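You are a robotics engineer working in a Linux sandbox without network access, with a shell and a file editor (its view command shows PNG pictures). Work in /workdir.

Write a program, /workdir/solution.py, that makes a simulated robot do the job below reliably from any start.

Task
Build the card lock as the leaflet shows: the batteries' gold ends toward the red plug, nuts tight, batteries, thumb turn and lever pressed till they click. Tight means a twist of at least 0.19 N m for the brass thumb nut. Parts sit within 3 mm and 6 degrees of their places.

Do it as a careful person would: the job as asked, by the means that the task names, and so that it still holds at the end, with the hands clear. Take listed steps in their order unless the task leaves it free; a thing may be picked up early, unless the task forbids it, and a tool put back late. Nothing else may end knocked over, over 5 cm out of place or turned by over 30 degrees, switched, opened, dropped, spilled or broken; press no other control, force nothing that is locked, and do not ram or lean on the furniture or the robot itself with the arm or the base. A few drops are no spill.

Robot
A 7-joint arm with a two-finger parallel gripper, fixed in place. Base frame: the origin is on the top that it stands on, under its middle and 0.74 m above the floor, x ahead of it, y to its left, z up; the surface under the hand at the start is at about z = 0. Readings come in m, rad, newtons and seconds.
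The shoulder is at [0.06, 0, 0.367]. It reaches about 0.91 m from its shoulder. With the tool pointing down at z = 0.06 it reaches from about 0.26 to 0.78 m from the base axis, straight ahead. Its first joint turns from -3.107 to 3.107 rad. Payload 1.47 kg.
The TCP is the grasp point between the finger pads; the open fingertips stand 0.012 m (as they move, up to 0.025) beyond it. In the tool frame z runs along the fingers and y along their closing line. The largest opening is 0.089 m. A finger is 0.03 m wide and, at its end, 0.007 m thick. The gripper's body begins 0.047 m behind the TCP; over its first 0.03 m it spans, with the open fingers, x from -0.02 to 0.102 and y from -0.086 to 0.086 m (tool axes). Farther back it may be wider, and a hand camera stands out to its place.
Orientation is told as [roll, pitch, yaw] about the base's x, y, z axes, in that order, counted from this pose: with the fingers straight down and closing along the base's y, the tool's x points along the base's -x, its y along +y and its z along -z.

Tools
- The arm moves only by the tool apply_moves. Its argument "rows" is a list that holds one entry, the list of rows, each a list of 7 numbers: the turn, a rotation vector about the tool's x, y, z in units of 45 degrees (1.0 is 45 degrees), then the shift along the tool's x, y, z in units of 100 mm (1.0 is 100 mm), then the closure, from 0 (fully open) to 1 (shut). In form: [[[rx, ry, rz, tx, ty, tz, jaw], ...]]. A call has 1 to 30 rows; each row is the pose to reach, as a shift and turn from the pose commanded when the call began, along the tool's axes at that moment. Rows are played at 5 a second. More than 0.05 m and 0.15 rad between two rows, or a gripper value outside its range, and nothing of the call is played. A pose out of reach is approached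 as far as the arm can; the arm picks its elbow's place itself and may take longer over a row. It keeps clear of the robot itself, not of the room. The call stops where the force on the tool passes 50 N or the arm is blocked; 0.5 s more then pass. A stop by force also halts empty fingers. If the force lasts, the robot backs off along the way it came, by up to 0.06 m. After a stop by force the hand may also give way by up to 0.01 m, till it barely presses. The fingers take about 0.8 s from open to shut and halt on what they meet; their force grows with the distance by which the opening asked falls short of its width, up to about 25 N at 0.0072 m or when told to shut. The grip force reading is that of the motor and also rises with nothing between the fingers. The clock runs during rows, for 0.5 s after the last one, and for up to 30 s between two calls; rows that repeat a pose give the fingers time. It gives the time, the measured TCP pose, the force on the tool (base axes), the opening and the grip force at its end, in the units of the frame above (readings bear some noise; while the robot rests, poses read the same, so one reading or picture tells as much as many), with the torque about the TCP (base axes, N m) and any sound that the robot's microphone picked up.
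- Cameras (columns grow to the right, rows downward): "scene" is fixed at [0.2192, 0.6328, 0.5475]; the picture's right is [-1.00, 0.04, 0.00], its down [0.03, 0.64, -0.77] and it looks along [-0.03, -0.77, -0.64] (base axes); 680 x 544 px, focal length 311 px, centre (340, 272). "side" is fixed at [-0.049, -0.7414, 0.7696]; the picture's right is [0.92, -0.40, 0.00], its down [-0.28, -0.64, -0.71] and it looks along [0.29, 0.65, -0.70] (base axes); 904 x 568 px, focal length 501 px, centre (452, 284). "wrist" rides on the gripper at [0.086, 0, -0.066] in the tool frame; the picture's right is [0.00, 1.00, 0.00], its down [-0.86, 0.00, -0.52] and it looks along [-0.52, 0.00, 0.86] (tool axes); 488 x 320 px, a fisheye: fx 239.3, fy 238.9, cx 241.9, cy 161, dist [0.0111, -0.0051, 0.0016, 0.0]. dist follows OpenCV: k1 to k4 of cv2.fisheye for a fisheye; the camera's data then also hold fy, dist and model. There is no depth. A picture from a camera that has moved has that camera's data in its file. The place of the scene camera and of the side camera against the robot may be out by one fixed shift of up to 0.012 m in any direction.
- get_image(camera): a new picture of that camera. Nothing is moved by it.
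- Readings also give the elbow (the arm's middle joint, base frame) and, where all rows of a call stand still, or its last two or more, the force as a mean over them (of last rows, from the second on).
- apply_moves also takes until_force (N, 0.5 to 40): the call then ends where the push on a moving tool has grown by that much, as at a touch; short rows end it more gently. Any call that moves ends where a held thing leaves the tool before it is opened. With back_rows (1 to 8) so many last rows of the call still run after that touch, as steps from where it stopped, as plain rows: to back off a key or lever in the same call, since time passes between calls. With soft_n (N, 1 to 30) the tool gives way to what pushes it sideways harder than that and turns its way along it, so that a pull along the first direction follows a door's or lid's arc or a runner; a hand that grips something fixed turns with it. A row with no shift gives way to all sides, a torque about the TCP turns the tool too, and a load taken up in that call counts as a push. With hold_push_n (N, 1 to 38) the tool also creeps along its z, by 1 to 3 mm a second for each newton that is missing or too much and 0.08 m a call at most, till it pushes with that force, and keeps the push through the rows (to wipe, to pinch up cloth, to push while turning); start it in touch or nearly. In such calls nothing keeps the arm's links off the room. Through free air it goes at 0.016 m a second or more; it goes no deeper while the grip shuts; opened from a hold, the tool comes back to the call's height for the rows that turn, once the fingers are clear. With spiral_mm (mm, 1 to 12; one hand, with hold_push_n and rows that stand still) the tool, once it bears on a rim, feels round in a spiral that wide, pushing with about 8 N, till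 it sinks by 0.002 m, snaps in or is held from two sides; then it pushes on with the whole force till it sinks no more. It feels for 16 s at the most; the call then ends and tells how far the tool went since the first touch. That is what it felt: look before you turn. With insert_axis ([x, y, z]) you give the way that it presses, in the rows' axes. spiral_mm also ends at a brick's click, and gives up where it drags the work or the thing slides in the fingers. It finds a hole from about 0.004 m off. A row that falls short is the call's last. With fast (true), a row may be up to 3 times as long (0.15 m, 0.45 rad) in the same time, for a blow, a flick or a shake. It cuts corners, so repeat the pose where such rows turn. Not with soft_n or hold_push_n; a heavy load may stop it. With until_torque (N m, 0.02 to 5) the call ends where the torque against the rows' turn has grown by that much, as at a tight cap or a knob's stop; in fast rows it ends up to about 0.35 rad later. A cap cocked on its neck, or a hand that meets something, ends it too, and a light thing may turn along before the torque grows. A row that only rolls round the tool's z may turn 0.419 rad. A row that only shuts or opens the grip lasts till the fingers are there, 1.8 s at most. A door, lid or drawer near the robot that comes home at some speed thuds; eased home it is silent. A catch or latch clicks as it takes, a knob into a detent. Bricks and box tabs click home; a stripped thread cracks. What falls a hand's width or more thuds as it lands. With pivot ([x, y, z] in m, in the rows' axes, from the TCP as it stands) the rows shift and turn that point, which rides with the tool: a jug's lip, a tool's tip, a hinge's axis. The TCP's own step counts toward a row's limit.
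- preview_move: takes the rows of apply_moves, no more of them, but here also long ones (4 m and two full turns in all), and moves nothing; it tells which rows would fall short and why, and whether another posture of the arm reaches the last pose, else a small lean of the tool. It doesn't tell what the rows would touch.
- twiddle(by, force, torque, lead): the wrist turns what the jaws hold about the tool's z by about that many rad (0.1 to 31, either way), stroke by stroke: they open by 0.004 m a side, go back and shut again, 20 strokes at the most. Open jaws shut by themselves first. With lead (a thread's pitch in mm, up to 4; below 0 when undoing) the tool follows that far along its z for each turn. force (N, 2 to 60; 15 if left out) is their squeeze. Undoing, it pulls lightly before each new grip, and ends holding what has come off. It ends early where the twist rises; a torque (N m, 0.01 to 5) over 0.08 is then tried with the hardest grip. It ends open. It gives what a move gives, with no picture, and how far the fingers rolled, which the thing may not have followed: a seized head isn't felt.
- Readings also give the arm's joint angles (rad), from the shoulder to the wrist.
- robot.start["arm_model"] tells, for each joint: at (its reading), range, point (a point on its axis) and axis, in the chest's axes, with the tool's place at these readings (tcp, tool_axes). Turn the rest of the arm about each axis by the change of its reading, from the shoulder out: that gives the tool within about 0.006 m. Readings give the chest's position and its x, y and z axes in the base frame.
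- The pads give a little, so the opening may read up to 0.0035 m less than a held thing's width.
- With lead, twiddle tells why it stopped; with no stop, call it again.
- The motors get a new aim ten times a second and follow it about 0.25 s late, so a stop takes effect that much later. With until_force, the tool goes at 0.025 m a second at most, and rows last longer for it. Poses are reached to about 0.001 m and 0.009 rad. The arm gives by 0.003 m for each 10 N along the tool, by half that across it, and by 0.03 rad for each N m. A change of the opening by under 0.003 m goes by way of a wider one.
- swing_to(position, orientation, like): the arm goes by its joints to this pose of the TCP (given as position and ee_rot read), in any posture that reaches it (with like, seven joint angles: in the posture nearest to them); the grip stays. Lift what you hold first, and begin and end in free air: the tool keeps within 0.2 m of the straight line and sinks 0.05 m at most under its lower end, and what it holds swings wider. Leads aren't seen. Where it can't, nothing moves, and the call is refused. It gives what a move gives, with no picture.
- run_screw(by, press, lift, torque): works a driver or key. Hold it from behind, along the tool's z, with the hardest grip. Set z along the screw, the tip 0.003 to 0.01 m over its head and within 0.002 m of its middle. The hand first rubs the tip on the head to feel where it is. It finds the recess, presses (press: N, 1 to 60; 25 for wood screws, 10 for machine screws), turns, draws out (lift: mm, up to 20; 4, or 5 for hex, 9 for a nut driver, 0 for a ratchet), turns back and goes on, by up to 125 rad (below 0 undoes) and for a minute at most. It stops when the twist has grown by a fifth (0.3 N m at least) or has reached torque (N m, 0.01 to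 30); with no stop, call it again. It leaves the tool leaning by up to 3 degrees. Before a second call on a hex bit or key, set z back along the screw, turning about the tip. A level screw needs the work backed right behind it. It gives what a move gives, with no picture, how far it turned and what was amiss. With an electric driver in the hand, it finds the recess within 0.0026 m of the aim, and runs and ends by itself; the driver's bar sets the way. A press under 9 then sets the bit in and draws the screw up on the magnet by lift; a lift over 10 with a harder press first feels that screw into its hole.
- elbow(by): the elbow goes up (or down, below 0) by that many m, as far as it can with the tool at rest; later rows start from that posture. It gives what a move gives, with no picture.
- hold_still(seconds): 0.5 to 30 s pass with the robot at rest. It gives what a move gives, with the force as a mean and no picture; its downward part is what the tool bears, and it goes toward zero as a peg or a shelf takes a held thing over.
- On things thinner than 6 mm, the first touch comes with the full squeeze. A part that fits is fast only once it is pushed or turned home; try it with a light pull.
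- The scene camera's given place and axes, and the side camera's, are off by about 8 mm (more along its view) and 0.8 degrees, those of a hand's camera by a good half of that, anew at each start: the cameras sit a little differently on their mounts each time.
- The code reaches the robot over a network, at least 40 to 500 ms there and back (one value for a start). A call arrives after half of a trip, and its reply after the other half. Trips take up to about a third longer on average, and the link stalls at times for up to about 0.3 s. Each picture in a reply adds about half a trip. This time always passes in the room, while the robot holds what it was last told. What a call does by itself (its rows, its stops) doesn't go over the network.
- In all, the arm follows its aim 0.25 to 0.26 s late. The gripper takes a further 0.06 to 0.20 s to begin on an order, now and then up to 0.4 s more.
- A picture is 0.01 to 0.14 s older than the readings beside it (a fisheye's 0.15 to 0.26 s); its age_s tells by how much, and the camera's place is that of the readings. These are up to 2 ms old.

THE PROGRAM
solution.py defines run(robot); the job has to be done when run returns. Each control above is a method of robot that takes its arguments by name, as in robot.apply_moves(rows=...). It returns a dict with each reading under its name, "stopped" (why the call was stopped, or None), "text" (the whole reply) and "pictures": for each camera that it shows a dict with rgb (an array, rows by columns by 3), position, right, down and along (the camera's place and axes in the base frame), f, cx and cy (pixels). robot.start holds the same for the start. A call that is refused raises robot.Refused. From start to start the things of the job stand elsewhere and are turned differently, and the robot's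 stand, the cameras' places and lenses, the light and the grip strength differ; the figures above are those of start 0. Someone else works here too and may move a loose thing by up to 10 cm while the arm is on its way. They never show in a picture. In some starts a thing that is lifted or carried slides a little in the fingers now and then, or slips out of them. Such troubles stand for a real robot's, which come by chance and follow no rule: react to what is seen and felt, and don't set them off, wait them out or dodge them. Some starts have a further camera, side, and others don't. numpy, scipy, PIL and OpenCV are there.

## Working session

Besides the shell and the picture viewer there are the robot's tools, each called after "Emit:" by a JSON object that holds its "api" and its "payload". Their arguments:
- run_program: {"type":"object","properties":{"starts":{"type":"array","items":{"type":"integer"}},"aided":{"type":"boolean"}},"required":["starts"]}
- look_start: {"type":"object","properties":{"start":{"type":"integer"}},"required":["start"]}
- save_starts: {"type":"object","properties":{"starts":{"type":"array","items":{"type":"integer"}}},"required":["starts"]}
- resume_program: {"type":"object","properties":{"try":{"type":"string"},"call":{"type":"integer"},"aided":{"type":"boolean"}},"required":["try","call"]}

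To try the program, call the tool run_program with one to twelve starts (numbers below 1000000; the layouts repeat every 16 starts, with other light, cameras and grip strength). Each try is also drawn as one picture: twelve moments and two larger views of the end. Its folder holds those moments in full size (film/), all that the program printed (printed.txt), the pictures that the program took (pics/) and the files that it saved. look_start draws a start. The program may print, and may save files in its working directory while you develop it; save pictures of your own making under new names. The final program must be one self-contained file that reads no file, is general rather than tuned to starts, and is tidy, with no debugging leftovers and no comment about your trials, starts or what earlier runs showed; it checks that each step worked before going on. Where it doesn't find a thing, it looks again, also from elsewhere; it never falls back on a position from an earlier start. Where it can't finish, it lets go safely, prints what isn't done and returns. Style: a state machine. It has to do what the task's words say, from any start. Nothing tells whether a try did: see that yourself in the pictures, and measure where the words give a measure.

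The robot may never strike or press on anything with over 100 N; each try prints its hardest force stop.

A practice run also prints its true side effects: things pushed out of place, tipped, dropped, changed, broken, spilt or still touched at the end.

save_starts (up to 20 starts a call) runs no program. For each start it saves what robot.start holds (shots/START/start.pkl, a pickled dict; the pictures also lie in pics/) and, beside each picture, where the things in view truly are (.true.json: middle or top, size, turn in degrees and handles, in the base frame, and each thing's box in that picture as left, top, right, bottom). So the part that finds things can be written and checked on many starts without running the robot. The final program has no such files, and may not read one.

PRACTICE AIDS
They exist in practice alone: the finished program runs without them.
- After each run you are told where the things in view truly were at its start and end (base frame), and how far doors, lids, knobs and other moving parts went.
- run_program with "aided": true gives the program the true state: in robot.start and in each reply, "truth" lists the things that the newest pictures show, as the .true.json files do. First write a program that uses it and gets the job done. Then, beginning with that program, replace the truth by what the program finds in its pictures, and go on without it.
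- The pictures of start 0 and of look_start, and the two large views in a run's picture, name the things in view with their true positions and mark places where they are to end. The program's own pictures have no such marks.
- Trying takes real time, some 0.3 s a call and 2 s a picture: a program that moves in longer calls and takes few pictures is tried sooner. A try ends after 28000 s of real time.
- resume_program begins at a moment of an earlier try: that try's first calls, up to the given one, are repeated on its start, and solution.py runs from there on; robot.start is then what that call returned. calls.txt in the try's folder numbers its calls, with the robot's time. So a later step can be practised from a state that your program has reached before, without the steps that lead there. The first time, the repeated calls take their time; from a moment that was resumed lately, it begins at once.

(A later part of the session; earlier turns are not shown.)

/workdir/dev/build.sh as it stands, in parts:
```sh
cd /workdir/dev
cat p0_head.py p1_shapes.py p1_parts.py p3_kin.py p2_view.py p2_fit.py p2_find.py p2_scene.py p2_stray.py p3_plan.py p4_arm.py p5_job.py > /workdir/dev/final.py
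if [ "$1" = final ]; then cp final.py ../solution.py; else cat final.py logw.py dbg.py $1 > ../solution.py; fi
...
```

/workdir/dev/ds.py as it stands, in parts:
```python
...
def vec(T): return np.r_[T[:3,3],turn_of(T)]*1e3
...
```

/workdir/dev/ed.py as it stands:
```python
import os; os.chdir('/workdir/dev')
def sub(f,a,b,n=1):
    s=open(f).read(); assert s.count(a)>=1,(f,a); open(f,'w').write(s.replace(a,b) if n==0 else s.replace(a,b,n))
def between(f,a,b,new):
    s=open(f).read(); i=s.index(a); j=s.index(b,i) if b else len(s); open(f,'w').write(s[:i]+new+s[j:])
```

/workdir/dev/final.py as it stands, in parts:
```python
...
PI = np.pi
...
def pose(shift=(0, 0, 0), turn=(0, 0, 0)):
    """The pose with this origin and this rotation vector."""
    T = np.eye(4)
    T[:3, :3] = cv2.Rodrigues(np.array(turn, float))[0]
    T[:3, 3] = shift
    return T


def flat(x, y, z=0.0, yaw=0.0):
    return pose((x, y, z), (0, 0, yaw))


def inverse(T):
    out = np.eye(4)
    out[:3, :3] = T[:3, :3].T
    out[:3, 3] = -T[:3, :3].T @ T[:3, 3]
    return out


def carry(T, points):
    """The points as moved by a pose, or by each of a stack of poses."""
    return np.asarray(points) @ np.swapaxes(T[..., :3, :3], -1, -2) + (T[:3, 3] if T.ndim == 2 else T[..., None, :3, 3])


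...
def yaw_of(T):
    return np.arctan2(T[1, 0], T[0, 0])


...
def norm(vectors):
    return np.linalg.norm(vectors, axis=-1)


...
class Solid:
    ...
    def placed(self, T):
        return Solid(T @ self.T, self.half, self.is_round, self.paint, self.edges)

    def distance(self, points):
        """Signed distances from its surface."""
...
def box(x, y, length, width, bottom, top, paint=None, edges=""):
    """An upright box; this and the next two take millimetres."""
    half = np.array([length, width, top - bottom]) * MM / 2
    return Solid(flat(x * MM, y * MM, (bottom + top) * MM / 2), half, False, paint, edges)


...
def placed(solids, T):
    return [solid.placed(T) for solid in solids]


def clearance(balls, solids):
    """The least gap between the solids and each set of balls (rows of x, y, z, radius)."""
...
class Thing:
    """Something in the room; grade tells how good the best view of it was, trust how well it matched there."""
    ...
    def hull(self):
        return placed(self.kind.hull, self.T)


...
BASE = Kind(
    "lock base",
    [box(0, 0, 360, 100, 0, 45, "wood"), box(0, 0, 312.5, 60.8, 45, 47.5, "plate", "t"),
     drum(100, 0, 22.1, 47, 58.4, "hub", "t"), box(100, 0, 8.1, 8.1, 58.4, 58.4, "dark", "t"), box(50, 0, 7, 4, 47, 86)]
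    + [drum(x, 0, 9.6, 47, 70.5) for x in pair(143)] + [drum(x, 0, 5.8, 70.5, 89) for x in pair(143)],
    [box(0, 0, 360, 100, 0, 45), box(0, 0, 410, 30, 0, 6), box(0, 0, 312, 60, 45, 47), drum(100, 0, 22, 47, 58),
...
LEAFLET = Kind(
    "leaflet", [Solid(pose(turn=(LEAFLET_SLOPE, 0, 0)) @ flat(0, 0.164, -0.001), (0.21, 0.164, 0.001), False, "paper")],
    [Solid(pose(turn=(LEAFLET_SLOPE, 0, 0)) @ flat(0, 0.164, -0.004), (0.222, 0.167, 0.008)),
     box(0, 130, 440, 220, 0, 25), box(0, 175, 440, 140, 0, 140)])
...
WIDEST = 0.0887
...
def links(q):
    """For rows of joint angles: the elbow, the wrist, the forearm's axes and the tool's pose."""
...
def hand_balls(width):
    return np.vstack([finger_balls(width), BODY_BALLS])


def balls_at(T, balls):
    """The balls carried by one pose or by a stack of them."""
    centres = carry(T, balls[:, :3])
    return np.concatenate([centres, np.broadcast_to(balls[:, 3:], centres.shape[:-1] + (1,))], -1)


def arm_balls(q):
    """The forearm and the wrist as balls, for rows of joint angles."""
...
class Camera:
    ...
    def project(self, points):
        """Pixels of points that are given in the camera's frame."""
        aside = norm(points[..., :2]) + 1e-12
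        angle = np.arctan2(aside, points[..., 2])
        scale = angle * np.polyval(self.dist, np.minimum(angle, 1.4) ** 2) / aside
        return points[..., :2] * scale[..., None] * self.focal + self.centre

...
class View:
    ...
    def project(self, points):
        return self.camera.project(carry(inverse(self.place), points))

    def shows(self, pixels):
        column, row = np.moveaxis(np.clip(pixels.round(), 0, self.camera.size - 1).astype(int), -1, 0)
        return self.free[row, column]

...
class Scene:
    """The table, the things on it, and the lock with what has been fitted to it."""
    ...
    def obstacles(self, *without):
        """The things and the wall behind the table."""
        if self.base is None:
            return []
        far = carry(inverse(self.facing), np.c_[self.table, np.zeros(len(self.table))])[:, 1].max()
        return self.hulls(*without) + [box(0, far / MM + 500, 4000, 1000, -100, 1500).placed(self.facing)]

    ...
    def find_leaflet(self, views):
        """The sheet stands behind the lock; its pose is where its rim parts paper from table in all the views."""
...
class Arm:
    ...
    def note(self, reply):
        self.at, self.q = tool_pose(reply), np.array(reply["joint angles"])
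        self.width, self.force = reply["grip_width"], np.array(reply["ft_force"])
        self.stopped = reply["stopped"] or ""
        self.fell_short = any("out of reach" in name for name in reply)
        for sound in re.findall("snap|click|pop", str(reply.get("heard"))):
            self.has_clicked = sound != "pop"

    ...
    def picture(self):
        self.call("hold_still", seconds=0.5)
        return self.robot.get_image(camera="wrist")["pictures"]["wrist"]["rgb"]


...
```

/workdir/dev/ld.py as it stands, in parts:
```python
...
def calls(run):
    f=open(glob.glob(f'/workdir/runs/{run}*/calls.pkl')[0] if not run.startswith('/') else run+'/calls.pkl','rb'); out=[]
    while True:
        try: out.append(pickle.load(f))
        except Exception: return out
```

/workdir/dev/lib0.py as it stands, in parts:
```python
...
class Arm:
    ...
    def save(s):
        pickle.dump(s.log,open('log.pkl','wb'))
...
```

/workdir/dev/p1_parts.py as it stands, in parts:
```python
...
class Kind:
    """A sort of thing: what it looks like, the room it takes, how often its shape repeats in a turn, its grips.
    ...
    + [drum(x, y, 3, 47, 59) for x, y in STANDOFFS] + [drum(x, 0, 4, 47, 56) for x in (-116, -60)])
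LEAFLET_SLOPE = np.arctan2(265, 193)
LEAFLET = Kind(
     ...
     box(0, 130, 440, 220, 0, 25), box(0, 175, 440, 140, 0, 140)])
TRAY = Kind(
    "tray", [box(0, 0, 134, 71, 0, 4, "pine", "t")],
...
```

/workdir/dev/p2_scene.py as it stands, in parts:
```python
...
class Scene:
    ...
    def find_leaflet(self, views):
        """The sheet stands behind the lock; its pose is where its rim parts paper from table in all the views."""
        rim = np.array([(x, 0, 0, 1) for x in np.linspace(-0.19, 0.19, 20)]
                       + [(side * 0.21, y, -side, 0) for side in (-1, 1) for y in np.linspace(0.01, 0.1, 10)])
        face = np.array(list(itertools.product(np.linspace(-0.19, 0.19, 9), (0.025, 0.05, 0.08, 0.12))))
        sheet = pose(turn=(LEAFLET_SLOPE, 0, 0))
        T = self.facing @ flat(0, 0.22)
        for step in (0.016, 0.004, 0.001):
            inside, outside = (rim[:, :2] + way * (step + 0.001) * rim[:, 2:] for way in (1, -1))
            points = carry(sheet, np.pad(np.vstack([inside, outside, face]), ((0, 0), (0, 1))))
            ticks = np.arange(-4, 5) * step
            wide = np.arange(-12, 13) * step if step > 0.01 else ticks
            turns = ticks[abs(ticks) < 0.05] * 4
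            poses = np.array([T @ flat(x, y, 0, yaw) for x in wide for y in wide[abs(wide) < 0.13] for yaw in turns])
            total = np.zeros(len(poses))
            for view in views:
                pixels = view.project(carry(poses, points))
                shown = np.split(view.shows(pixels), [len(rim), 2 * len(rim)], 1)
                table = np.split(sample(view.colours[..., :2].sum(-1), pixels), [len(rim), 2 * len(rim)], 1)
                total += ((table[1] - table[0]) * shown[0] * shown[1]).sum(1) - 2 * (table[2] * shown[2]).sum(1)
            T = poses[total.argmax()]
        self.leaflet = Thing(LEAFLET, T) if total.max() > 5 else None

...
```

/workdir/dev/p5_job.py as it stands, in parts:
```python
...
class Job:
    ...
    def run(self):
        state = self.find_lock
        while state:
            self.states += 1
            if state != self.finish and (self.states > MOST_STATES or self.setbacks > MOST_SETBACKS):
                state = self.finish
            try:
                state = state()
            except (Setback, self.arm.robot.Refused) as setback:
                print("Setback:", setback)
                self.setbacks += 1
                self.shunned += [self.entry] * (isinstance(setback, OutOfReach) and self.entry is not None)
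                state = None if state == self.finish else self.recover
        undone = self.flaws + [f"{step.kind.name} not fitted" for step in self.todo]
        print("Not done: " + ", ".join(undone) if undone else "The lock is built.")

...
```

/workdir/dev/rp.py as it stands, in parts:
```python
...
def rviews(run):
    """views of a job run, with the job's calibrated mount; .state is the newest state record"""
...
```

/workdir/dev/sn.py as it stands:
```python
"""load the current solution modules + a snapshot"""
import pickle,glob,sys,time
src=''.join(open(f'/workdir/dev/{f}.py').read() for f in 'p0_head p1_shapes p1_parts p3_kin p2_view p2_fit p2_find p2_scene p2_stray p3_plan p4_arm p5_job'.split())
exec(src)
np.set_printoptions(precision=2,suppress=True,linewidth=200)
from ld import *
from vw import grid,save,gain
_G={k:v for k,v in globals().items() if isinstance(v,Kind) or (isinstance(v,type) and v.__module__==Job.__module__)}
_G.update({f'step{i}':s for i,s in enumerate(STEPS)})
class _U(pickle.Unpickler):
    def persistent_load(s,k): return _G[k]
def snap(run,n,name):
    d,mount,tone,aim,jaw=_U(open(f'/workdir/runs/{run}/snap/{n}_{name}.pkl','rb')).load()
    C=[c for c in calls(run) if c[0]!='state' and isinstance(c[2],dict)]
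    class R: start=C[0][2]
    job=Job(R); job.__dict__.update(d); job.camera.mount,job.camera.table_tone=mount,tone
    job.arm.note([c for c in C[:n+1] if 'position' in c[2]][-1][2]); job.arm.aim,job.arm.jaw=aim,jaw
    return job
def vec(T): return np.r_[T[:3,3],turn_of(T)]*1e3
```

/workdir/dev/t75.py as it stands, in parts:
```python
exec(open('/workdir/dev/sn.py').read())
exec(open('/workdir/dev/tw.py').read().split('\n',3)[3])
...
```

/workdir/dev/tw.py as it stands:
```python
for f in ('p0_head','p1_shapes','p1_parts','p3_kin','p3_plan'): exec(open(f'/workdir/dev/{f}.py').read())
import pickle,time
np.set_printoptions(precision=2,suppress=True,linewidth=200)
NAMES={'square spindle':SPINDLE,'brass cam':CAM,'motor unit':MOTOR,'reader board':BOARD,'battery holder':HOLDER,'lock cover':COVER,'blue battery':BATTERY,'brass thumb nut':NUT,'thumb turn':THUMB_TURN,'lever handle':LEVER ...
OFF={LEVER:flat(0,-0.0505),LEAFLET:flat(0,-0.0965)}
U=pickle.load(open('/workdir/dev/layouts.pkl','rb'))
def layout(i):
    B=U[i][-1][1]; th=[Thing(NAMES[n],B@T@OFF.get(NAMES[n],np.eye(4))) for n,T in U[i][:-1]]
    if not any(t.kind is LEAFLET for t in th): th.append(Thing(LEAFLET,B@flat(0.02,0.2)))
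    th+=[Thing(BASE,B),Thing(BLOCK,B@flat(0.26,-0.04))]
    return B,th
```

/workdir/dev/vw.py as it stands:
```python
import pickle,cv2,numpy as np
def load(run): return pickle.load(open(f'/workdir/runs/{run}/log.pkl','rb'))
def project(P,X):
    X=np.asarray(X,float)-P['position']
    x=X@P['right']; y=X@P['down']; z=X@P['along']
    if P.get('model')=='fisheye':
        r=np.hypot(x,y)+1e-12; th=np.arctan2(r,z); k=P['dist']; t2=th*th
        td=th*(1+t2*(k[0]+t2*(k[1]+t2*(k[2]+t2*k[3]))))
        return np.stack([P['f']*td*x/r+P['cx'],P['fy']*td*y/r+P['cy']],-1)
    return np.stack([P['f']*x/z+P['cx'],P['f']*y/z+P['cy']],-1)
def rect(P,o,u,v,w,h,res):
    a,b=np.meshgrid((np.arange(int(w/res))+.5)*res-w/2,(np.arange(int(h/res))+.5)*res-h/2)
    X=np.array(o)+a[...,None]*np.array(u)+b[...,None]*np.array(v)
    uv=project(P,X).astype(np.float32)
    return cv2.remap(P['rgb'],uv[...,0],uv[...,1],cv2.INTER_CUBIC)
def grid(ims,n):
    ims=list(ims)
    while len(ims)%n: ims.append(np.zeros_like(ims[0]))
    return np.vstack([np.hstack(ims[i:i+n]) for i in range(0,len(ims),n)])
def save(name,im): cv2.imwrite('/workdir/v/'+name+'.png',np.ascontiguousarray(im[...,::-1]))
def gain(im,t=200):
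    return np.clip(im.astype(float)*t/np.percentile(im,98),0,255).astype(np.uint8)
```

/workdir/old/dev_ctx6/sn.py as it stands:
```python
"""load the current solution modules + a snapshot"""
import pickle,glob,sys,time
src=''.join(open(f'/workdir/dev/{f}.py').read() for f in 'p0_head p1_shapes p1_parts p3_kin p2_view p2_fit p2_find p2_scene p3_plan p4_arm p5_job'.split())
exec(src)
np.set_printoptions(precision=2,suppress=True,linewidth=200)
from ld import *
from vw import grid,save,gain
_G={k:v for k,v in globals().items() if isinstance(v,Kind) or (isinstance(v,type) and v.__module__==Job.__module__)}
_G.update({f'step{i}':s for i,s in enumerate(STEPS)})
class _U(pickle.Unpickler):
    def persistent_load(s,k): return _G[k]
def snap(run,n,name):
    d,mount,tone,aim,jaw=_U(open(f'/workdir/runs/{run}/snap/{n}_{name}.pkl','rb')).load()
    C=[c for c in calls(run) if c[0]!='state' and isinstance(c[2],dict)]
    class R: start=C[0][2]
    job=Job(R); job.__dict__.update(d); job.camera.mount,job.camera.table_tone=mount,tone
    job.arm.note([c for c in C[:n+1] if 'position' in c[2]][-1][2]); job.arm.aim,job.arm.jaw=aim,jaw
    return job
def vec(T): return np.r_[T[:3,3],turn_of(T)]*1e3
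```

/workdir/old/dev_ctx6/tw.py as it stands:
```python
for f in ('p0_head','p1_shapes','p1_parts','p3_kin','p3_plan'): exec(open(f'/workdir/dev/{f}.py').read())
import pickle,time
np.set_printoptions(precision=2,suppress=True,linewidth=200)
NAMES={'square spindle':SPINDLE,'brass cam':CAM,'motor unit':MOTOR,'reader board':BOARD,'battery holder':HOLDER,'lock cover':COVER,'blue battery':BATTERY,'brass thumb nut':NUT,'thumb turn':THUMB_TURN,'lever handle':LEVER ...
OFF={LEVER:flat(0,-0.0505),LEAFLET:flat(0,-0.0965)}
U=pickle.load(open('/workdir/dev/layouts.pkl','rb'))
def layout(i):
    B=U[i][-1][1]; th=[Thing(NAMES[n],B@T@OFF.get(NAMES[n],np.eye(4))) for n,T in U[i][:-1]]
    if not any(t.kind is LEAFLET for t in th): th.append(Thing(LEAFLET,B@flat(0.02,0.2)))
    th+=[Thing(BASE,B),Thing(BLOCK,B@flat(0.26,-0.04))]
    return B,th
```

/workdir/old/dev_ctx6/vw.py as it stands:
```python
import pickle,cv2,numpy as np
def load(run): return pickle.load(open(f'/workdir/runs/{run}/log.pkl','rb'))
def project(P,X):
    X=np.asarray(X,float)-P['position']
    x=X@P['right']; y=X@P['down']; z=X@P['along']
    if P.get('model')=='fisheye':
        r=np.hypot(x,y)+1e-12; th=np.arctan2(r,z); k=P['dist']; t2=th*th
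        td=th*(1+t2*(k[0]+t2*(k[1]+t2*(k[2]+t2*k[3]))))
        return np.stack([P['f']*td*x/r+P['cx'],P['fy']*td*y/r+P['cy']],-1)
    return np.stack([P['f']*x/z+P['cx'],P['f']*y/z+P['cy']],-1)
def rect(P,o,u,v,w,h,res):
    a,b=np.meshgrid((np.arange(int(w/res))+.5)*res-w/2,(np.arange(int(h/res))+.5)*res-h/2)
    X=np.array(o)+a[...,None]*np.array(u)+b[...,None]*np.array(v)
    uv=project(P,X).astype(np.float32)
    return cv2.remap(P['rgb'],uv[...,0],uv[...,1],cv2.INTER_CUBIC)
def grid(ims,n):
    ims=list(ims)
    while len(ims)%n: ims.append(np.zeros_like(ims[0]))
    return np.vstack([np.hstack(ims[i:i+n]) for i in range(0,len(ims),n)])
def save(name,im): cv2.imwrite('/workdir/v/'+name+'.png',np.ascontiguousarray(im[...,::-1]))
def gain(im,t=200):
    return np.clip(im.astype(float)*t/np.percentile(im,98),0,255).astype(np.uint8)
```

View /workdir/runs/029_start65/film.png

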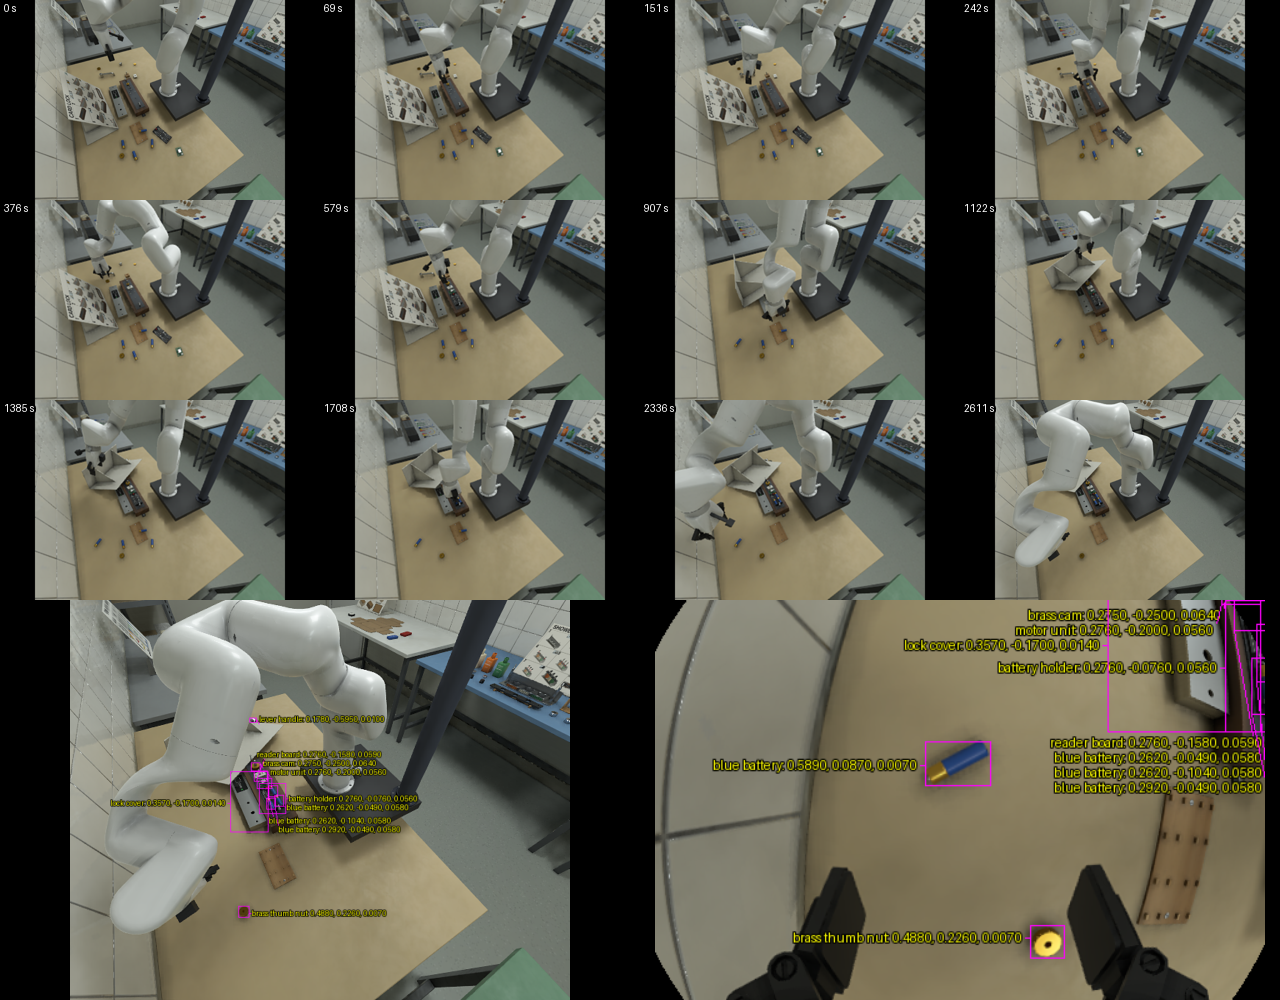

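```bash
cd /workdir/dev; cat ld.py; cat > t77.py <<'E'
exec(open('/workdir/dev/t71.py').read().split("if __name__")[0])
run='029_start65'; C=[c for c in calls(run) if c[0]!='state' and isinstance(c[2],dict)]
job=snap(run,420,'hunt'); sc=job.scene
print('leaflet est',sc.leaflet and (sc.leaflet.T[:3,3]*1e3,np.degrees(yaw_of(sc.leaflet.T))))
for n in range(405,430):
    c=C[n]; r=c[2]
    if 'position' in r: print(n,c[0],np.array(r['position'])*1e3,np.array(r['joint angles']),r['ft_force'],c[1].get('like') and np.array(c[1]['like']) if r['stopped'] else '')
    for t in r.get('truth') or []:
        if t['name']=='leaflet' and r.get('pictures'): print('   leaflet',t['centre'],t['yaw'],t['tilt'],t['size'])
qa=np.array(C[421][2]['joint angles']); qb=np.array(C[422][1]['like']); q=np.linspace(qa,qb,12)
moving=np.concatenate([balls_at(links(q)[3],hand_balls(WIDEST)),arm_balls(q)],1)
print(links(q)[3][:,:3,3].T*1e3); print('leaflet gap',clearance(moving,sc.leaflet.hull())*1e3); print('wall',clearance(moving,sc.obstacles()[-1:])*1e3, sc.obstacles()[-1].T[:3,3])
print(sc.table)
E
python3 t77.py
```

```text
import pickle,glob
def calls(run):
    f=open(glob.glob(f'/workdir/runs/{run}*/calls.pkl')[0] if not run.startswith('/') else run+'/calls.pkl','rb'); out=[]
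    while True:
        try: out.append(pickle.load(f))
        except Exception: return out
leaflet est (array([ 470.94, -149.26,    0.  ]), np.float64(-85.59754421816385))
405 swing_to [442.1 422.  230.8] [ 0.83  0.27  0.01  2.1  -0.    0.47 -0.01] [-0.1, 0.5, -0.1] 
406 hold_still [442.4 421.6 230.9] [ 0.82  0.27  0.01  2.1  -0.    0.47 -0.01] [1.0, 0.2, -1.4] 
408 swing_to [539.6  35.8 365.7] [ 0.25 -0.07 -0.18  2.04  0.02  1.07  0.34] [0.6, -0.1, -0.4] 
409 swing_to [ 322.3 -201.   485.2] [-0.66 -0.41 -0.03  1.97  0.05  1.66  0.69] [-0.7, 0.1, 0.0] 
410 swing_to [ 479.2 -324.3  412.8] [-0.65  0.25 -0.05  1.47  0.07  1.5   0.67] [0.2, -0.8, -0.2] 
411 swing_to [ 591.  -408.7  226.5] [-0.65  0.91 -0.05  0.97  0.1   1.35  0.66] [-0.6, 0.3, -0.7] 
412 hold_still [ 591.  -408.7  226.5] [-0.65  0.91 -0.05  0.97  0.1   1.35  0.66] [0.4, -0.1, 0.1] 
   leaflet [0.567, -0.146, 0.133] -86.0 0 [0.42, 0.193, 0.265]
414 swing_to [ 478.4 -325.3  413.4] [-0.62  0.25 -0.08  1.47  0.09  1.5   0.66] [0.3, 0.3, 0.2] 
415 swing_to [ 321.8 -201.   486.5] [-0.66 -0.41 -0.03  1.97  0.05  1.65  0.69] [-0.2, 0.5, -0.3] 
416 swing_to [578.7  89.4 358.3] [ 0.02  0.04  0.29  1.99 -0.45  0.98 -1.83] [0.7, 0.4, 0.1] 
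417 swing_to [578.2  89.2 238.5] [ 0.24  0.19  0.03  2.15 -0.58  0.68 -1.65] [0.4, 0.1, -0.4] 
418 swing_to [578.1  89.5 198.6] [ 0.24  0.27  0.01  2.17 -0.65  0.59 -1.57] [-0.4, -0.1, 0.0] 
419 hold_still [578.1  89.6 198.7] [ 0.24  0.27  0.02  2.17 -0.65  0.59 -1.57] [0.8, -0.2, 0.8] 
   leaflet [0.567, -0.146, 0.133] -86.0 0 [0.42, 0.193, 0.265]
421 swing_to [578.2  90.6 289.5] [ 0.22  0.11  0.06  2.1  -0.51  0.8  -1.74] [0.0, -0.5, -0.7] 
422 swing_to [472.5 -54.  241.6] [-0.04  0.08 -0.02  2.17 -0.14  1.09 -0.41] [1.4, -0.8, 1.9] [-0.14  0.12 -0.09  2.27  0.01  1.16 -0.02]
423 swing_to [ 292.6 -161.7  200.6] [-0.59 -0.35 -0.    2.78 -0.02  0.82 -0.16] [-0.4, -0.6, 0.3] 
424 hold_still [ 292.7 -161.9  200.8] [-0.6  -0.35  0.    2.77 -0.02  0.82 -0.15] [0.1, -0.1, 0.2] 
   leaflet [0.335, -0.344, 0.083] -98.0 96 [0.42, 0.193, 0.265]
426 swing_to [ 228.6 -267.4  192.2] [-1.11 -0.23 -0.11  2.74  0.56  0.75 -2.09] [-0.3, -0.1, -0.3] 
427 hold_still [ 228.8 -267.1  192.2] [-1.11 -0.23 -0.11  2.74  0.56  0.75 -2.08] [-0.3, -0.3, 0.2] 
   leaflet [0.335, -0.344, 0.083] -98.0 96 [0.42, 0.193, 0.265]
429 swing_to [301.2 -66.4 199.7] [-0.09 -0.41 -0.21  2.8  -0.06  0.93 -2.95] [0.1, -0.4, 0.0] 
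[[578.83 567.93 555.2  540.9  525.28 508.61 491.19 473.28 455.17 437.11 419.38 402.21]
 [ 90.6   64.41  40.11  17.84  -2.29 -20.21 -35.87 -49.27 -60.43 -69.41 -76.31 -81.23]
 [289.65 277.64 266.23 255.48 245.46 236.19 227.72 220.09 213.32 207.45 202.48 198.43]]
leaflet gap [34.92 23.31 27.59 31.42 38.39 48.47 56.75 51.8  50.37 52.89 59.59 70.48]
wall [ 65.37  63.88  67.57  76.64  88.77 100.99 114.33 118.6  121.28 129.03 142.04 160.17] [ 1.2  -0.15  0.7 ]
[[ 0.7  -0.54]
 [ 0.7   0.22]
 [ 0.7   0.34]
 [ 0.69  0.35]
 [ 0.59  0.5 ]
 [ 0.57  0.52]
 [ 0.36  0.54]
 [ 0.12  0.54]
 [ 0.09  0.54]
 [ 0.03  0.54]
 [-0.06  0.54]
 [-0.07  0.54]
 [-0.09  0.53]
 [-0.1   0.52]
 [-0.1   0.44]
 [-0.1   0.43]
 [-0.1   0.41]
 [-0.1   0.4 ]
 [-0.1  -0.38]
 [-0.1  -0.71]
 [-0.1  -0.72]
 [-0.1  -0.72]
 [-0.09 -0.72]
 [ 0.17 -0.84]
 [ 0.17 -0.84]
 [ 0.19 -0.84]
 [ 0.19 -0.84]
 [ 0.21 -0.84]
 [ 0.41 -0.84]
 [ 0.48 -0.82]
 [ 0.48 -0.81]
 [ 0.7  -0.68]
 [ 0.7  -0.62]]
```

```bash
cd /workdir/dev; cat > t78.py <<'E'
exec(open('/workdir/dev/sn.py').read())
import os
for run in sorted(os.listdir('/workdir/runs')):
    if run[:3] not in('025','026','029') or not os.path.exists(f'/workdir/runs/{run}/calls.pkl'): continue
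    C=[c for c in calls(run) if c[0]!='state' and isinstance(c[2],dict)]
    L=[(n,t) for n,c in enumerate(C) for t in c[2].get('truth') or [] if t['name']=='leaflet']
    if not L: continue
    t=L[0][1]; T=flat(*t['centre'][:2],0,np.radians(t['yaw'])); B=box(0,0,420,193,0,265).placed(T); H=placed(LEAFLET.hull,T@flat(0,-.0965))
    moved=next((n for n,u in L if norm(np.subtract(u['centre'],t['centre']))>0.002),None)
    best=(1,);best2=(1,); prev=None
    for n,c in enumerate(C[:moved]):
        r=c[2]
        if 'position' not in r or c[0]=='get_image': continue
        q=np.array(r['joint angles']); qs=np.linspace(prev,q,8) if prev is not None else q[None]; prev=q
        mv=np.concatenate([balls_at(links(qs)[3],hand_balls(r['grip_width'])),arm_balls(qs)],1)
        g=clearance(mv,[B]).min(); g2=clearance(mv,H).min()
        if g<best[0]: best=(g,n,c[3])
        if g2<best2[0]:
            d=np.min([s.distance(mv[...,:3])-mv[...,3] for s in H],0); i=np.unravel_index(d.argmin(),d.shape); best2=(g2,n,c[3],i[1]-mv.shape[1],(carry(inverse(T@flat(0,-.0965)),mv[i][:3])*1e3).round())
    print(run,'moved',moved,moved and [u['centre'] for n,u in L if n==moved][0],'box',round(best[0]*1e3),best[1:],'model',round(best2[0]*1e3),best2[1:])
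E
python3 t78.py
```

```text
025_start48 moved None None box -54 (44, ('choose', 'motor unit', 14)) model 45 (205, ('approach', 'battery holder', 10), np.int64(-9), array([263.,  -2., 103.]))
025_start49 moved None None box -56 (42, ('survey', 'motor unit', 14)) model 45 (32, ('survey', 'motor unit', 14), np.int64(-31), array([-100.,   46.,  152.]))
025_start51 moved None None box -70 (107, ('choose', 'reader board', 11)) model 27 (525, ('approach', 'cover', 5), np.int64(-31), array([  4., -32.,  15.]))
025_start52 moved 50 [0.589, -0.154, 0.133] box -81 (31, ('survey', 'motor unit', 14)) model 21 (31, ('survey', 'motor unit', 14), np.int64(-31), array([-76.,  77., 154.]))
026_start64 moved None None box -73 (49, ('choose', 'motor unit', 14)) model 22 (241, ('approach', 'battery', 9), np.int64(-9), array([-258.,   37.,  108.]))
026_start65 moved 107 [0.572, -0.148, 0.133] box -56 (52, ('survey', 'motor unit', 14)) model 46 (42, ('survey', 'motor unit', 14), np.int64(-31), array([-105.,   41.,  147.]))
026_start66 moved None None box -65 (86, ('choose', 'motor unit', 14)) model 17 (515, ('approach', 'battery', 7), np.int64(-29), array([-245.,   17.,   29.]))
026_start67 moved 167 [0.6, -0.211, 0.133] box -58 (141, ('survey', 'motor unit', 14)) model 27 (141, ('survey', 'motor unit', 14), np.int64(-9), array([-219.,  126.,  268.]))
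026_start68 moved 50 [0.591, -0.157, 0.133] box -65 (41, ('survey', 'motor unit', 14)) model 35 (49, ('choose', 'motor unit', 14), np.int64(-31), array([-124.,  120.,  237.]))
026_start69 moved None None box -68 (54, ('survey', 'motor unit', 14)) model 25 (211, ('choose', 'reader board', 11), np.int64(-9), array([-213.,  106.,  238.]))
026_start70 moved 53 [0.584, -0.263, 0.133] box -27 (41, ('survey', 'motor unit', 14)) model 87 (52, ('choose', 'motor unit', 14), np.int64(-52), array([-296.,  101.,  234.]))
026_start72 moved None None box -65 (522, ('choose', 'nut', 4)) model 46 (522, ('choose', 'nut', 4), np.int64(-9), array([-247.,   46.,  183.]))
026_start73 moved 593 [0.535, -0.15, 0.133] box -57 (49, ('choose', 'motor unit', 14)) model -16 (129, ('approach', 'cam', 12), np.int64(-9), array([231.,  72., 106.]))
026_start74 moved None None box -74 (40, ('survey', 'motor unit', 14)) model 18 (573, ('take', 'nut', 3), np.int64(-6), array([-267.,   81.,  172.]))
026_start75 moved None None box -61 (59, ('bring', 'motor unit', 14)) model 3 (708, ('approach', 'lever', 1), np.int64(-20), array([241.,  51.,  83.]))
026_start76 moved 43 [0.444, -0.351, 0.133] box -43 (42, ('survey', 'motor unit', 14)) model 31 (42, ('survey', 'motor unit', 14), np.int64(-52), array([ 10., 123., 233.]))
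029_start65 moved 422 [0.457, -0.277, 0.148] box -56 (53, ('survey', 'motor unit', 14)) model 19 (411, ('hunt', 'battery', 9), np.int64(-39), array([243., 148., 219.]))
029_start67 moved 371 [0.603, -0.218, 0.133] box -58 (196, ('choose', 'motor unit', 14)) model 22 (357, ('survey', 'cam', 12), np.int64(-39), array([238., 138., 231.]))
029_start68 moved 47 [0.592, -0.157, 0.133] box -80 (41, ('survey', 'motor unit', 14)) model 23 (41, ('survey', 'motor unit', 14), np.int64(-31), array([-78.,  77., 157.]))
029_start69 moved None None box -69 (54, ('survey', 'motor unit', 14)) model 27 (212, ('choose', 'reader board', 11), np.int64(-9), array([-217.,  103.,  236.]))
```

```bash
cd /workdir/dev; cat rp.py | head -40; cat > t79.py <<'E'
exec(open('/workdir/dev/t71.py').read().split("if __name__")[0])
run='029_start65'; cam,V,st=rviews(run); job=snap(run,420,'hunt'); ims=[]
T=flat(0.567,-0.146,0,np.radians(-86))@flat(0,-.0965)
for v in V:
    if v.index in (413,420):
        im=cv2.resize(np.ascontiguousarray(v.rgb),None,fx=1.4,fy=1.4)
        P=np.array([(-.21,0,0),(.21,0,0),(.21,.193,.265),(-.21,.193,.265),(-.21,0,0),(-.21,.193,0),(-.21,.193,.265),(.21,.193,.265),(.21,.193,0),(.21,0,0)])
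        for a,b in zip(P,P[1:]):
            pts=carry(T,np.linspace(a,b,60)); px=v.project(pts)*1.4
            for p in px[v.shows(px/1.4)]: cv2.circle(im,tuple(p.astype(int)),1,(255,0,255),-1)
        ims.append(im)
import os
f=sorted(os.listdir(f'/workdir/runs/{run}/film')); print(f)
for k in (0,6):
    im=cv2.imread(f'/workdir/runs/{run}/film/'+[x for x in f if 'scene' in x or True][k])[...,::-1]; print(im.shape)
    ims.append(cv2.resize(im[110:330,0:336],ims[0].shape[1::-1],interpolation=cv2.INTER_CUBIC))
save('a',grid(ims,2))
E
python3 t79.py
```

```text
exec(open('/workdir/dev/ds.py').read())
def rviews(run):
    """views of a job run, with the job's calibrated mount; .state is the newest state record"""
    C=calls(run); o=f'/workdir/runs/{run}/origin.pkl'; cam=Camera(pickle.load(open(o,'rb')) if os.path.exists(o) else C[0][2]); last=C[0][2]; V=[]; st=None; n=0
    for name,kw,r,tag,_ in C[1:]:
        if name=='state': st=r; continue
        if not isinstance(r,dict): continue
        n+=1
        if 'position' in r: last=r
        if name=='get_image':
            v=View(cam,r['pictures']['wrist']['rgb'],tool_pose(last),last['grip_width']); v.tag=tag; v.index=n; v.state=st; v.width=last['grip_width']
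            v.truth=[(NAMES[t['name']],tpose(t),t) for t in r.get('truth') or [] if t['name'] in NAMES]; V.append(v)
    cam.given=cam.mount; cam.mount=st['mount']; cam.table_tone=st['tone']
    return cam,V,st
['00_0s.png', '01_69s.png', '02_151s.png', '03_242s.png', '04_376s.png', '05_579s.png', '06_907s.png', '07_1122s.png', '08_1385s.png', '09_1708s.png', '10_2336s.png', '11_2611s.png']
(400, 640, 3)
(400, 640, 3)
```

View /workdir/v/a.png

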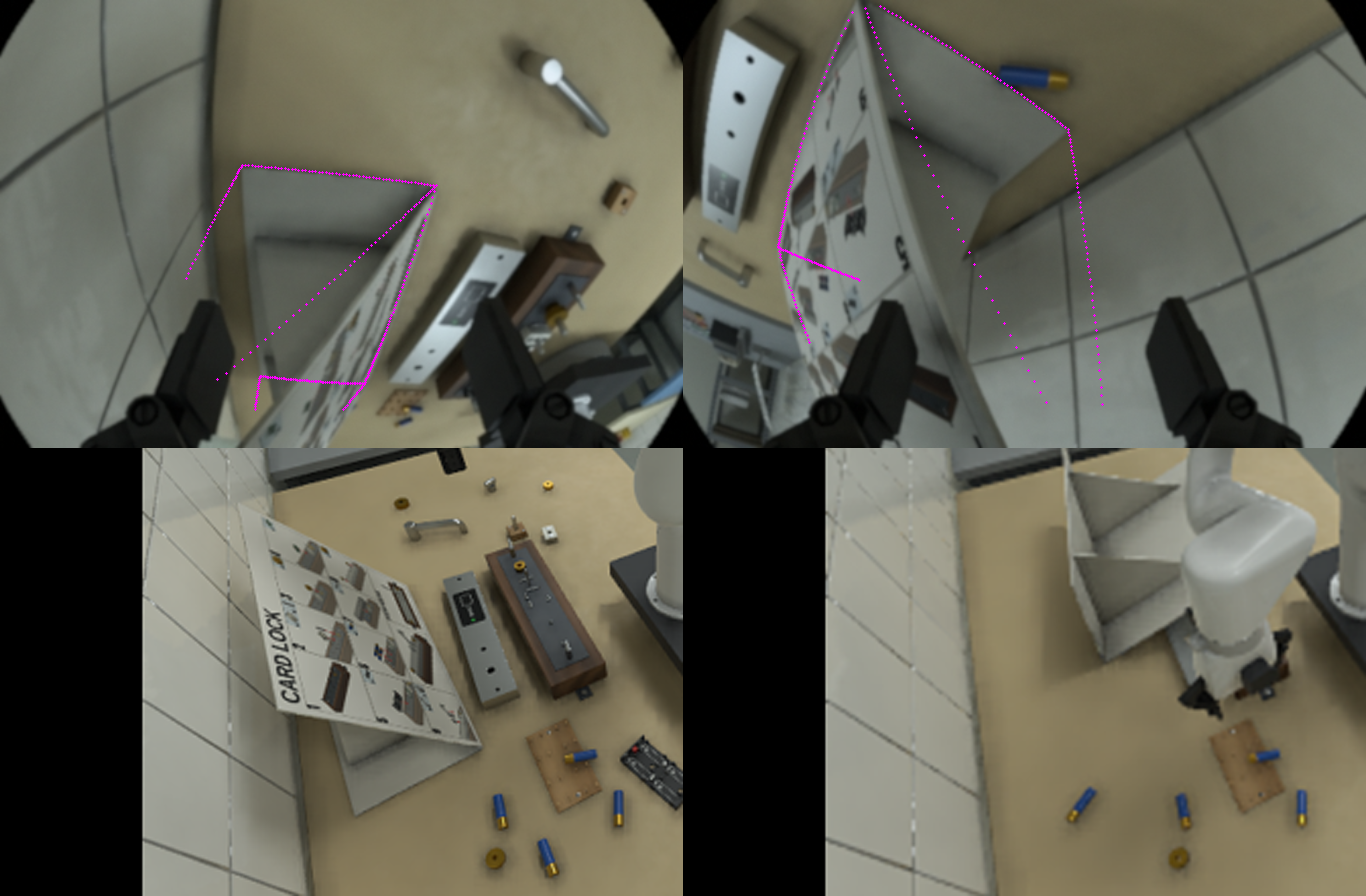

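```bash
cd /workdir/dev; cat > t79.py <<'E'
exec(open('/workdir/dev/t71.py').read().split("if __name__")[0])
run='029_start65'; cam,V,st=rviews(run); ims=[]
T=flat(0.567,-0.146,0,np.radians(-86))@flat(0,-.0965)
top=[v for v in V if v.index<421 and v.shows(v.project(carry(T,[(-.21,.135,.265),(.21,.135,.265)]))).any()]
print([v.index for v in top])
for v in [v for v in V if v.index in (413,420)]+top[:1]+top[-1:]:
        im=cv2.resize(np.ascontiguousarray(v.rgb),None,fx=1.2,fy=1.2)
        for yt,col in ((.135,(255,0,255)),(.115,(0,255,0))):
          P=np.array([(-.21,0,0),(.21,0,0),(.21,yt,.265),(-.21,yt,.265),(-.21,0,0)])
          for a,b in zip(P,P[1:]):
            pts=carry(T,np.linspace(a,b,50)); px=v.project(pts)*1.2
            for p in px[v.shows(px/1.2)]: cv2.circle(im,tuple(p.astype(int)),1,col,-1)
        ims.append(im)
save('a',grid(ims,2))
E
python3 t79.py
```

```text
[]
```

View /workdir/v/a.png

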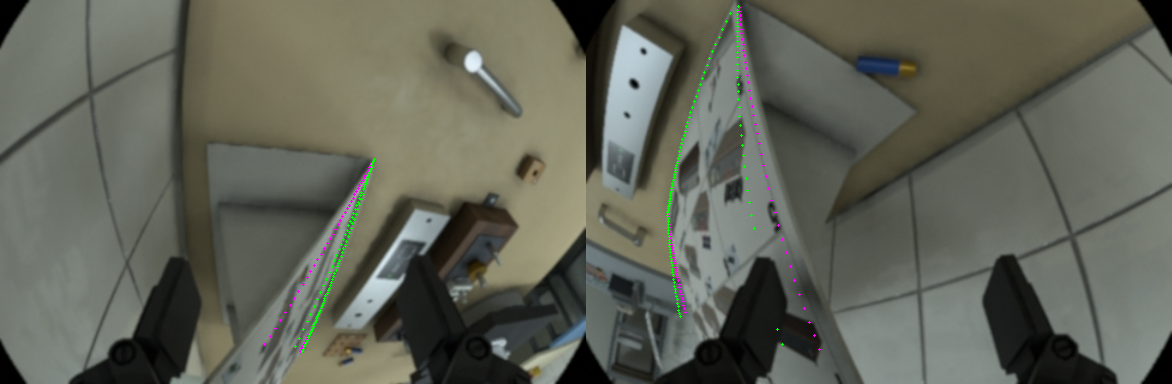

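```bash
cd /workdir/dev; grep -n "LEAFLET" p*.py | cut -c1-120; python3 - <<'E'
exec(open('/workdir/dev/ed.py').read())
between('p1_parts.py','LEAFLET_SLOPE = ','TRAY = Kind(','''LEAFLET_SLOPE = pose(turn=(PI / 3, 0, 0))
LEAFLET = Kind(
    "leaflet", [box(0, 153, 420, 306, -3, 0, "paper").placed(LEAFLET_SLOPE), box(0, 96, 420, 193, 0, 3, "paper")],
    [box(0, 153, 436, 322, -10, 6).placed(LEAFLET_SLOPE), box(0, 96, 426, 199, 0, 5), box(0, 140, 300, 120, 0, 140)])
''')
sub('p2_scene.py',"        sheet = pose(turn=(LEAFLET_SLOPE, 0, 0))\n","")
sub('p2_scene.py',"carry(sheet, np.pad","carry(LEAFLET_SLOPE, np.pad")
E
sed -i 's/((.135,(255,0,255)),(.115,(0,255,0)))/((.153,(255,0,255)),)/; s/(413,420)/(413,420,404)/' t79.py; python3 t79.py;  python3 t78.py | sed 's/box.*model/model/; s/np.int64//'
```

```text
p1_parts.py:93:LEAFLET_SLOPE = np.arctan2(265, 193)
p1_parts.py:94:LEAFLET = Kind(
p1_parts.py:95:    "leaflet", [Solid(pose(turn=(LEAFLET_SLOPE, 0, 0)) @ flat(0, 0.164, -0.001), (0.21, 0.164, 0.001), Fa
p1_parts.py:96:    [Solid(pose(turn=(LEAFLET_SLOPE, 0, 0)) @ flat(0, 0.164, -0.004), (0.222, 0.167, 0.008)),
p2_scene.py:80:        sheet = pose(turn=(LEAFLET_SLOPE, 0, 0))
p2_scene.py:96:        self.leaflet = Thing(LEAFLET, T) if total.max() > 5 else None
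[]
025_start48 moved None None model 38 (44, ('choose', 'motor unit', 14), (-31), array([ 66.,  11., 115.]))
025_start49 moved None None model 22 (32, ('survey', 'motor unit', 14), (-9), array([-105.,   89.,  260.]))
025_start51 moved None None model 0 (207, ('survey', 'battery holder', 10), (-43), array([-114.,  132.,  273.]))
025_start52 moved 50 [0.589, -0.154, 0.133] model -5 (38, ('choose', 'motor unit', 14), (-39), array([-47., 121., 220.]))
026_start64 moved None None model 17 (49, ('choose', 'motor unit', 14), (-9), array([ 91.,  70., 217.]))
026_start65 moved 107 [0.572, -0.148, 0.133] model 25 (42, ('survey', 'motor unit', 14), (-9), array([-108.,   83.,  255.]))
026_start66 moved None None model 0 (516, ('approach', 'battery', 7), (-11), array([-220.,   49.,  148.]))
026_start67 moved 167 [0.6, -0.211, 0.133] model -6 (141, ('survey', 'motor unit', 14), (-9), array([-219.,  126.,  268.]))
026_start68 moved 50 [0.591, -0.157, 0.133] model 5 (49, ('choose', 'motor unit', 14), (-31), array([-124.,  120.,  237.]))
026_start69 moved None None model -4 (211, ('choose', 'reader board', 11), (-9), array([-213.,  106.,  238.]))
026_start70 moved 53 [0.584, -0.263, 0.133] model 69 (52, ('choose', 'motor unit', 14), (-41), array([-272.,   84.,  288.]))
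026_start72 moved None None model 29 (522, ('choose', 'nut', 4), (-9), array([-247.,   46.,  183.]))
026_start73 moved 593 [0.535, -0.15, 0.133] model -12 (129, ('approach', 'cam', 12), (-9), array([231.,  72., 106.]))
026_start74 moved None None model 4 (40, ('survey', 'motor unit', 14), (-9), array([-163.,  110.,  260.]))
026_start75 moved None None model 4 (708, ('approach', 'lever', 1), (-22), array([237.,  38.,  83.]))
026_start76 moved 43 [0.444, -0.351, 0.133] model 1 (42, ('survey', 'motor unit', 14), (-52), array([ 10., 123., 233.]))
029_start65 moved 422 [0.457, -0.277, 0.148] model -3 (402, ('hunt', 'battery', 9), (-43), array([-222.,  139.,  278.]))
029_start67 moved 371 [0.603, -0.218, 0.133] model -6 (132, ('survey', 'motor unit', 14), (-9), array([-219.,  127.,  269.]))
029_start68 moved 47 [0.592, -0.157, 0.133] model 0 (41, ('survey', 'motor unit', 14), (-9), array([-113.,  117.,  264.]))
029_start69 moved None None model -2 (212, ('choose', 'reader board', 11), (-9), array([-217.,  103.,  236.]))
```

View /workdir/v/a.png

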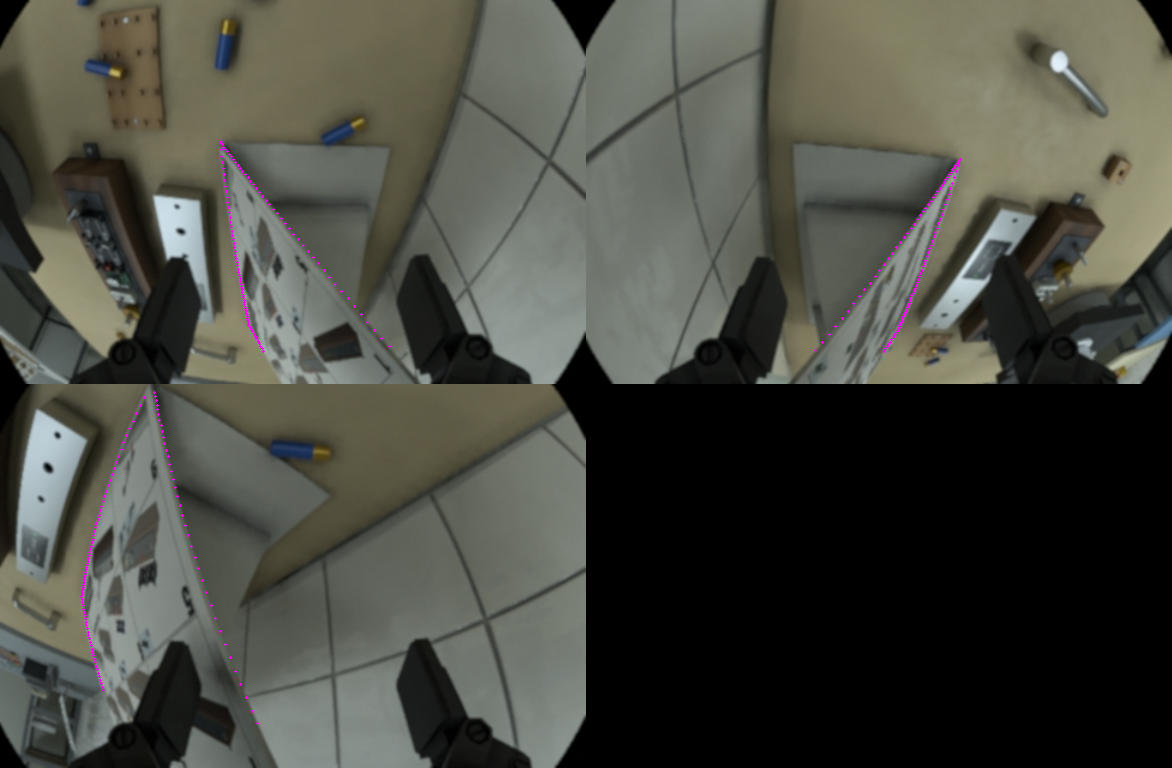

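```bash
cd /workdir/dev; cat > t80.py <<'E'
exec(open('/workdir/dev/t71.py').read().split("if __name__")[0])
for run in sys.argv[1:]:
    cam,V,st=rviews(run); C=[c for c in calls(run) if c[0]!='state' and isinstance(c[2],dict)]
    L=[(n,t) for n,c in enumerate(C) for t in c[2].get('truth') or [] if t['name']=='leaflet']; t=L[0][1]
    T=flat(*t['centre'][:2],0,np.radians(t['yaw']))@flat(0,-.0965)
    sc=Scene(); sc.base=Thing(BASE,st['base']); out=[]
    for vs in ([v for v in V if v.tag[0]=='find_lock'],[v for v in V if v.tag[0] in('find_lock','calibrate')]):
        sc.find_leaflet(vs); out.append(sc.leaflet and vec(inverse(T)@sc.leaflet.T)[[0,1,5]].round())
    ch=[(n,u['centre'][:2],u['yaw']) for (m,a),(n,u) in zip(L,L[1:]) if norm(np.subtract(a['centre'],u['centre']))>0.0015]
    print(run,out,t['centre'][:2],[(max(m for m,_ in L if m<n),n,c,y) for n,c,y in ch][:3],flush=True)
E
export OMP_NUM_THREADS=1 OPENBLAS_NUM_THREADS=1; (python3 t80.py 026_start6{4,5,6,7,8,9} 025_start4{8,9} > /tmp/o1 2>&1 & python3 t80.py 026_start7{0,2,3,4,5,6} 029_start6{5,7} > /tmp/o2 2>&1; wait); cat /tmp/o1 /tmp/o2 | sed 's/array//g'
```

```text
Shell command timed out.
Tool interaction exceeded 880.0 seconds.
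```

```bash

```

```text
(no output)
```

```bash
pkill python3; cd /workdir/dev; cat /tmp/o1 /tmp/o2 | sed 's/array//g'; du -sh ../runs; df -h /workdir | tail -1; ls -la ../runs/029_start65/calls.pkl
```

```text
026_start64 [([ 2., -1., -8.]), ([ 2.,  0., -4.])] [0.598, -0.005] []
026_start65 [([-4., -2.,  2.]), ([-3., -1.,  6.])] [0.567, -0.146] [(106, 107, [0.572, -0.148], -85.0), (147, 148, [0.566, -0.168], -84.0), (177, 178, [0.567, -0.17], -85.0)]
026_start66 [([-4., -1.,  3.]), ([-2.,  0., 11.])] [0.538, -0.215] []
026_start67 [([ -6.,   1., -10.]), ([-6.,  2., -6.])] [0.597, -0.222] [(166, 167, [0.6, -0.211], -88.0), (176, 177, [0.602, -0.209], -89.0)]
026_start68 [([-7.,  1., -6.]), ([-5.,  1., -2.])] [0.584, -0.154] [(49, 50, [0.591, -0.157], -90.0)]
026_start69 [([-6.,  0.,  9.]), ([3., 1., 9.])] [0.587, -0.069] []
026_start70 [([-4., -1.,  1.]), ([-3.,  1.,  5.])] [0.578, -0.245] [(52, 53, [0.584, -0.263], -87.0)]
026_start72 [([-5., -0., -9.]), ([-4.,  2., -1.])] [0.589, -0.245] []
026_start73 [([-4., -2., -0.]), ([ 2.,  0., -8.])] [0.53, -0.15] [(592, 593, [0.535, -0.15], -91.0)]
026_start74 [([-4., -0., -2.]), ([-3.,  0.,  2.])] [0.588, -0.178] []
026_start75 [([ 5., -1., -0.]), ([-3.,  1., -0.])] [0.548, 0.066] []
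026_start76 [([-3., -1., -1.]), ([-6.,  2., -5.])] [0.443, -0.349] [(42, 43, [0.444, -0.351], -131.0)]
4.0G	../runs
/dev/vda        252G  5.5G   76G   7% /
-rw-r--r-- 1 agent agent 178217188 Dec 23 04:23 ../runs/029_start65/calls.pklpkill: killing pid 437 failed: Operation not permitted
```

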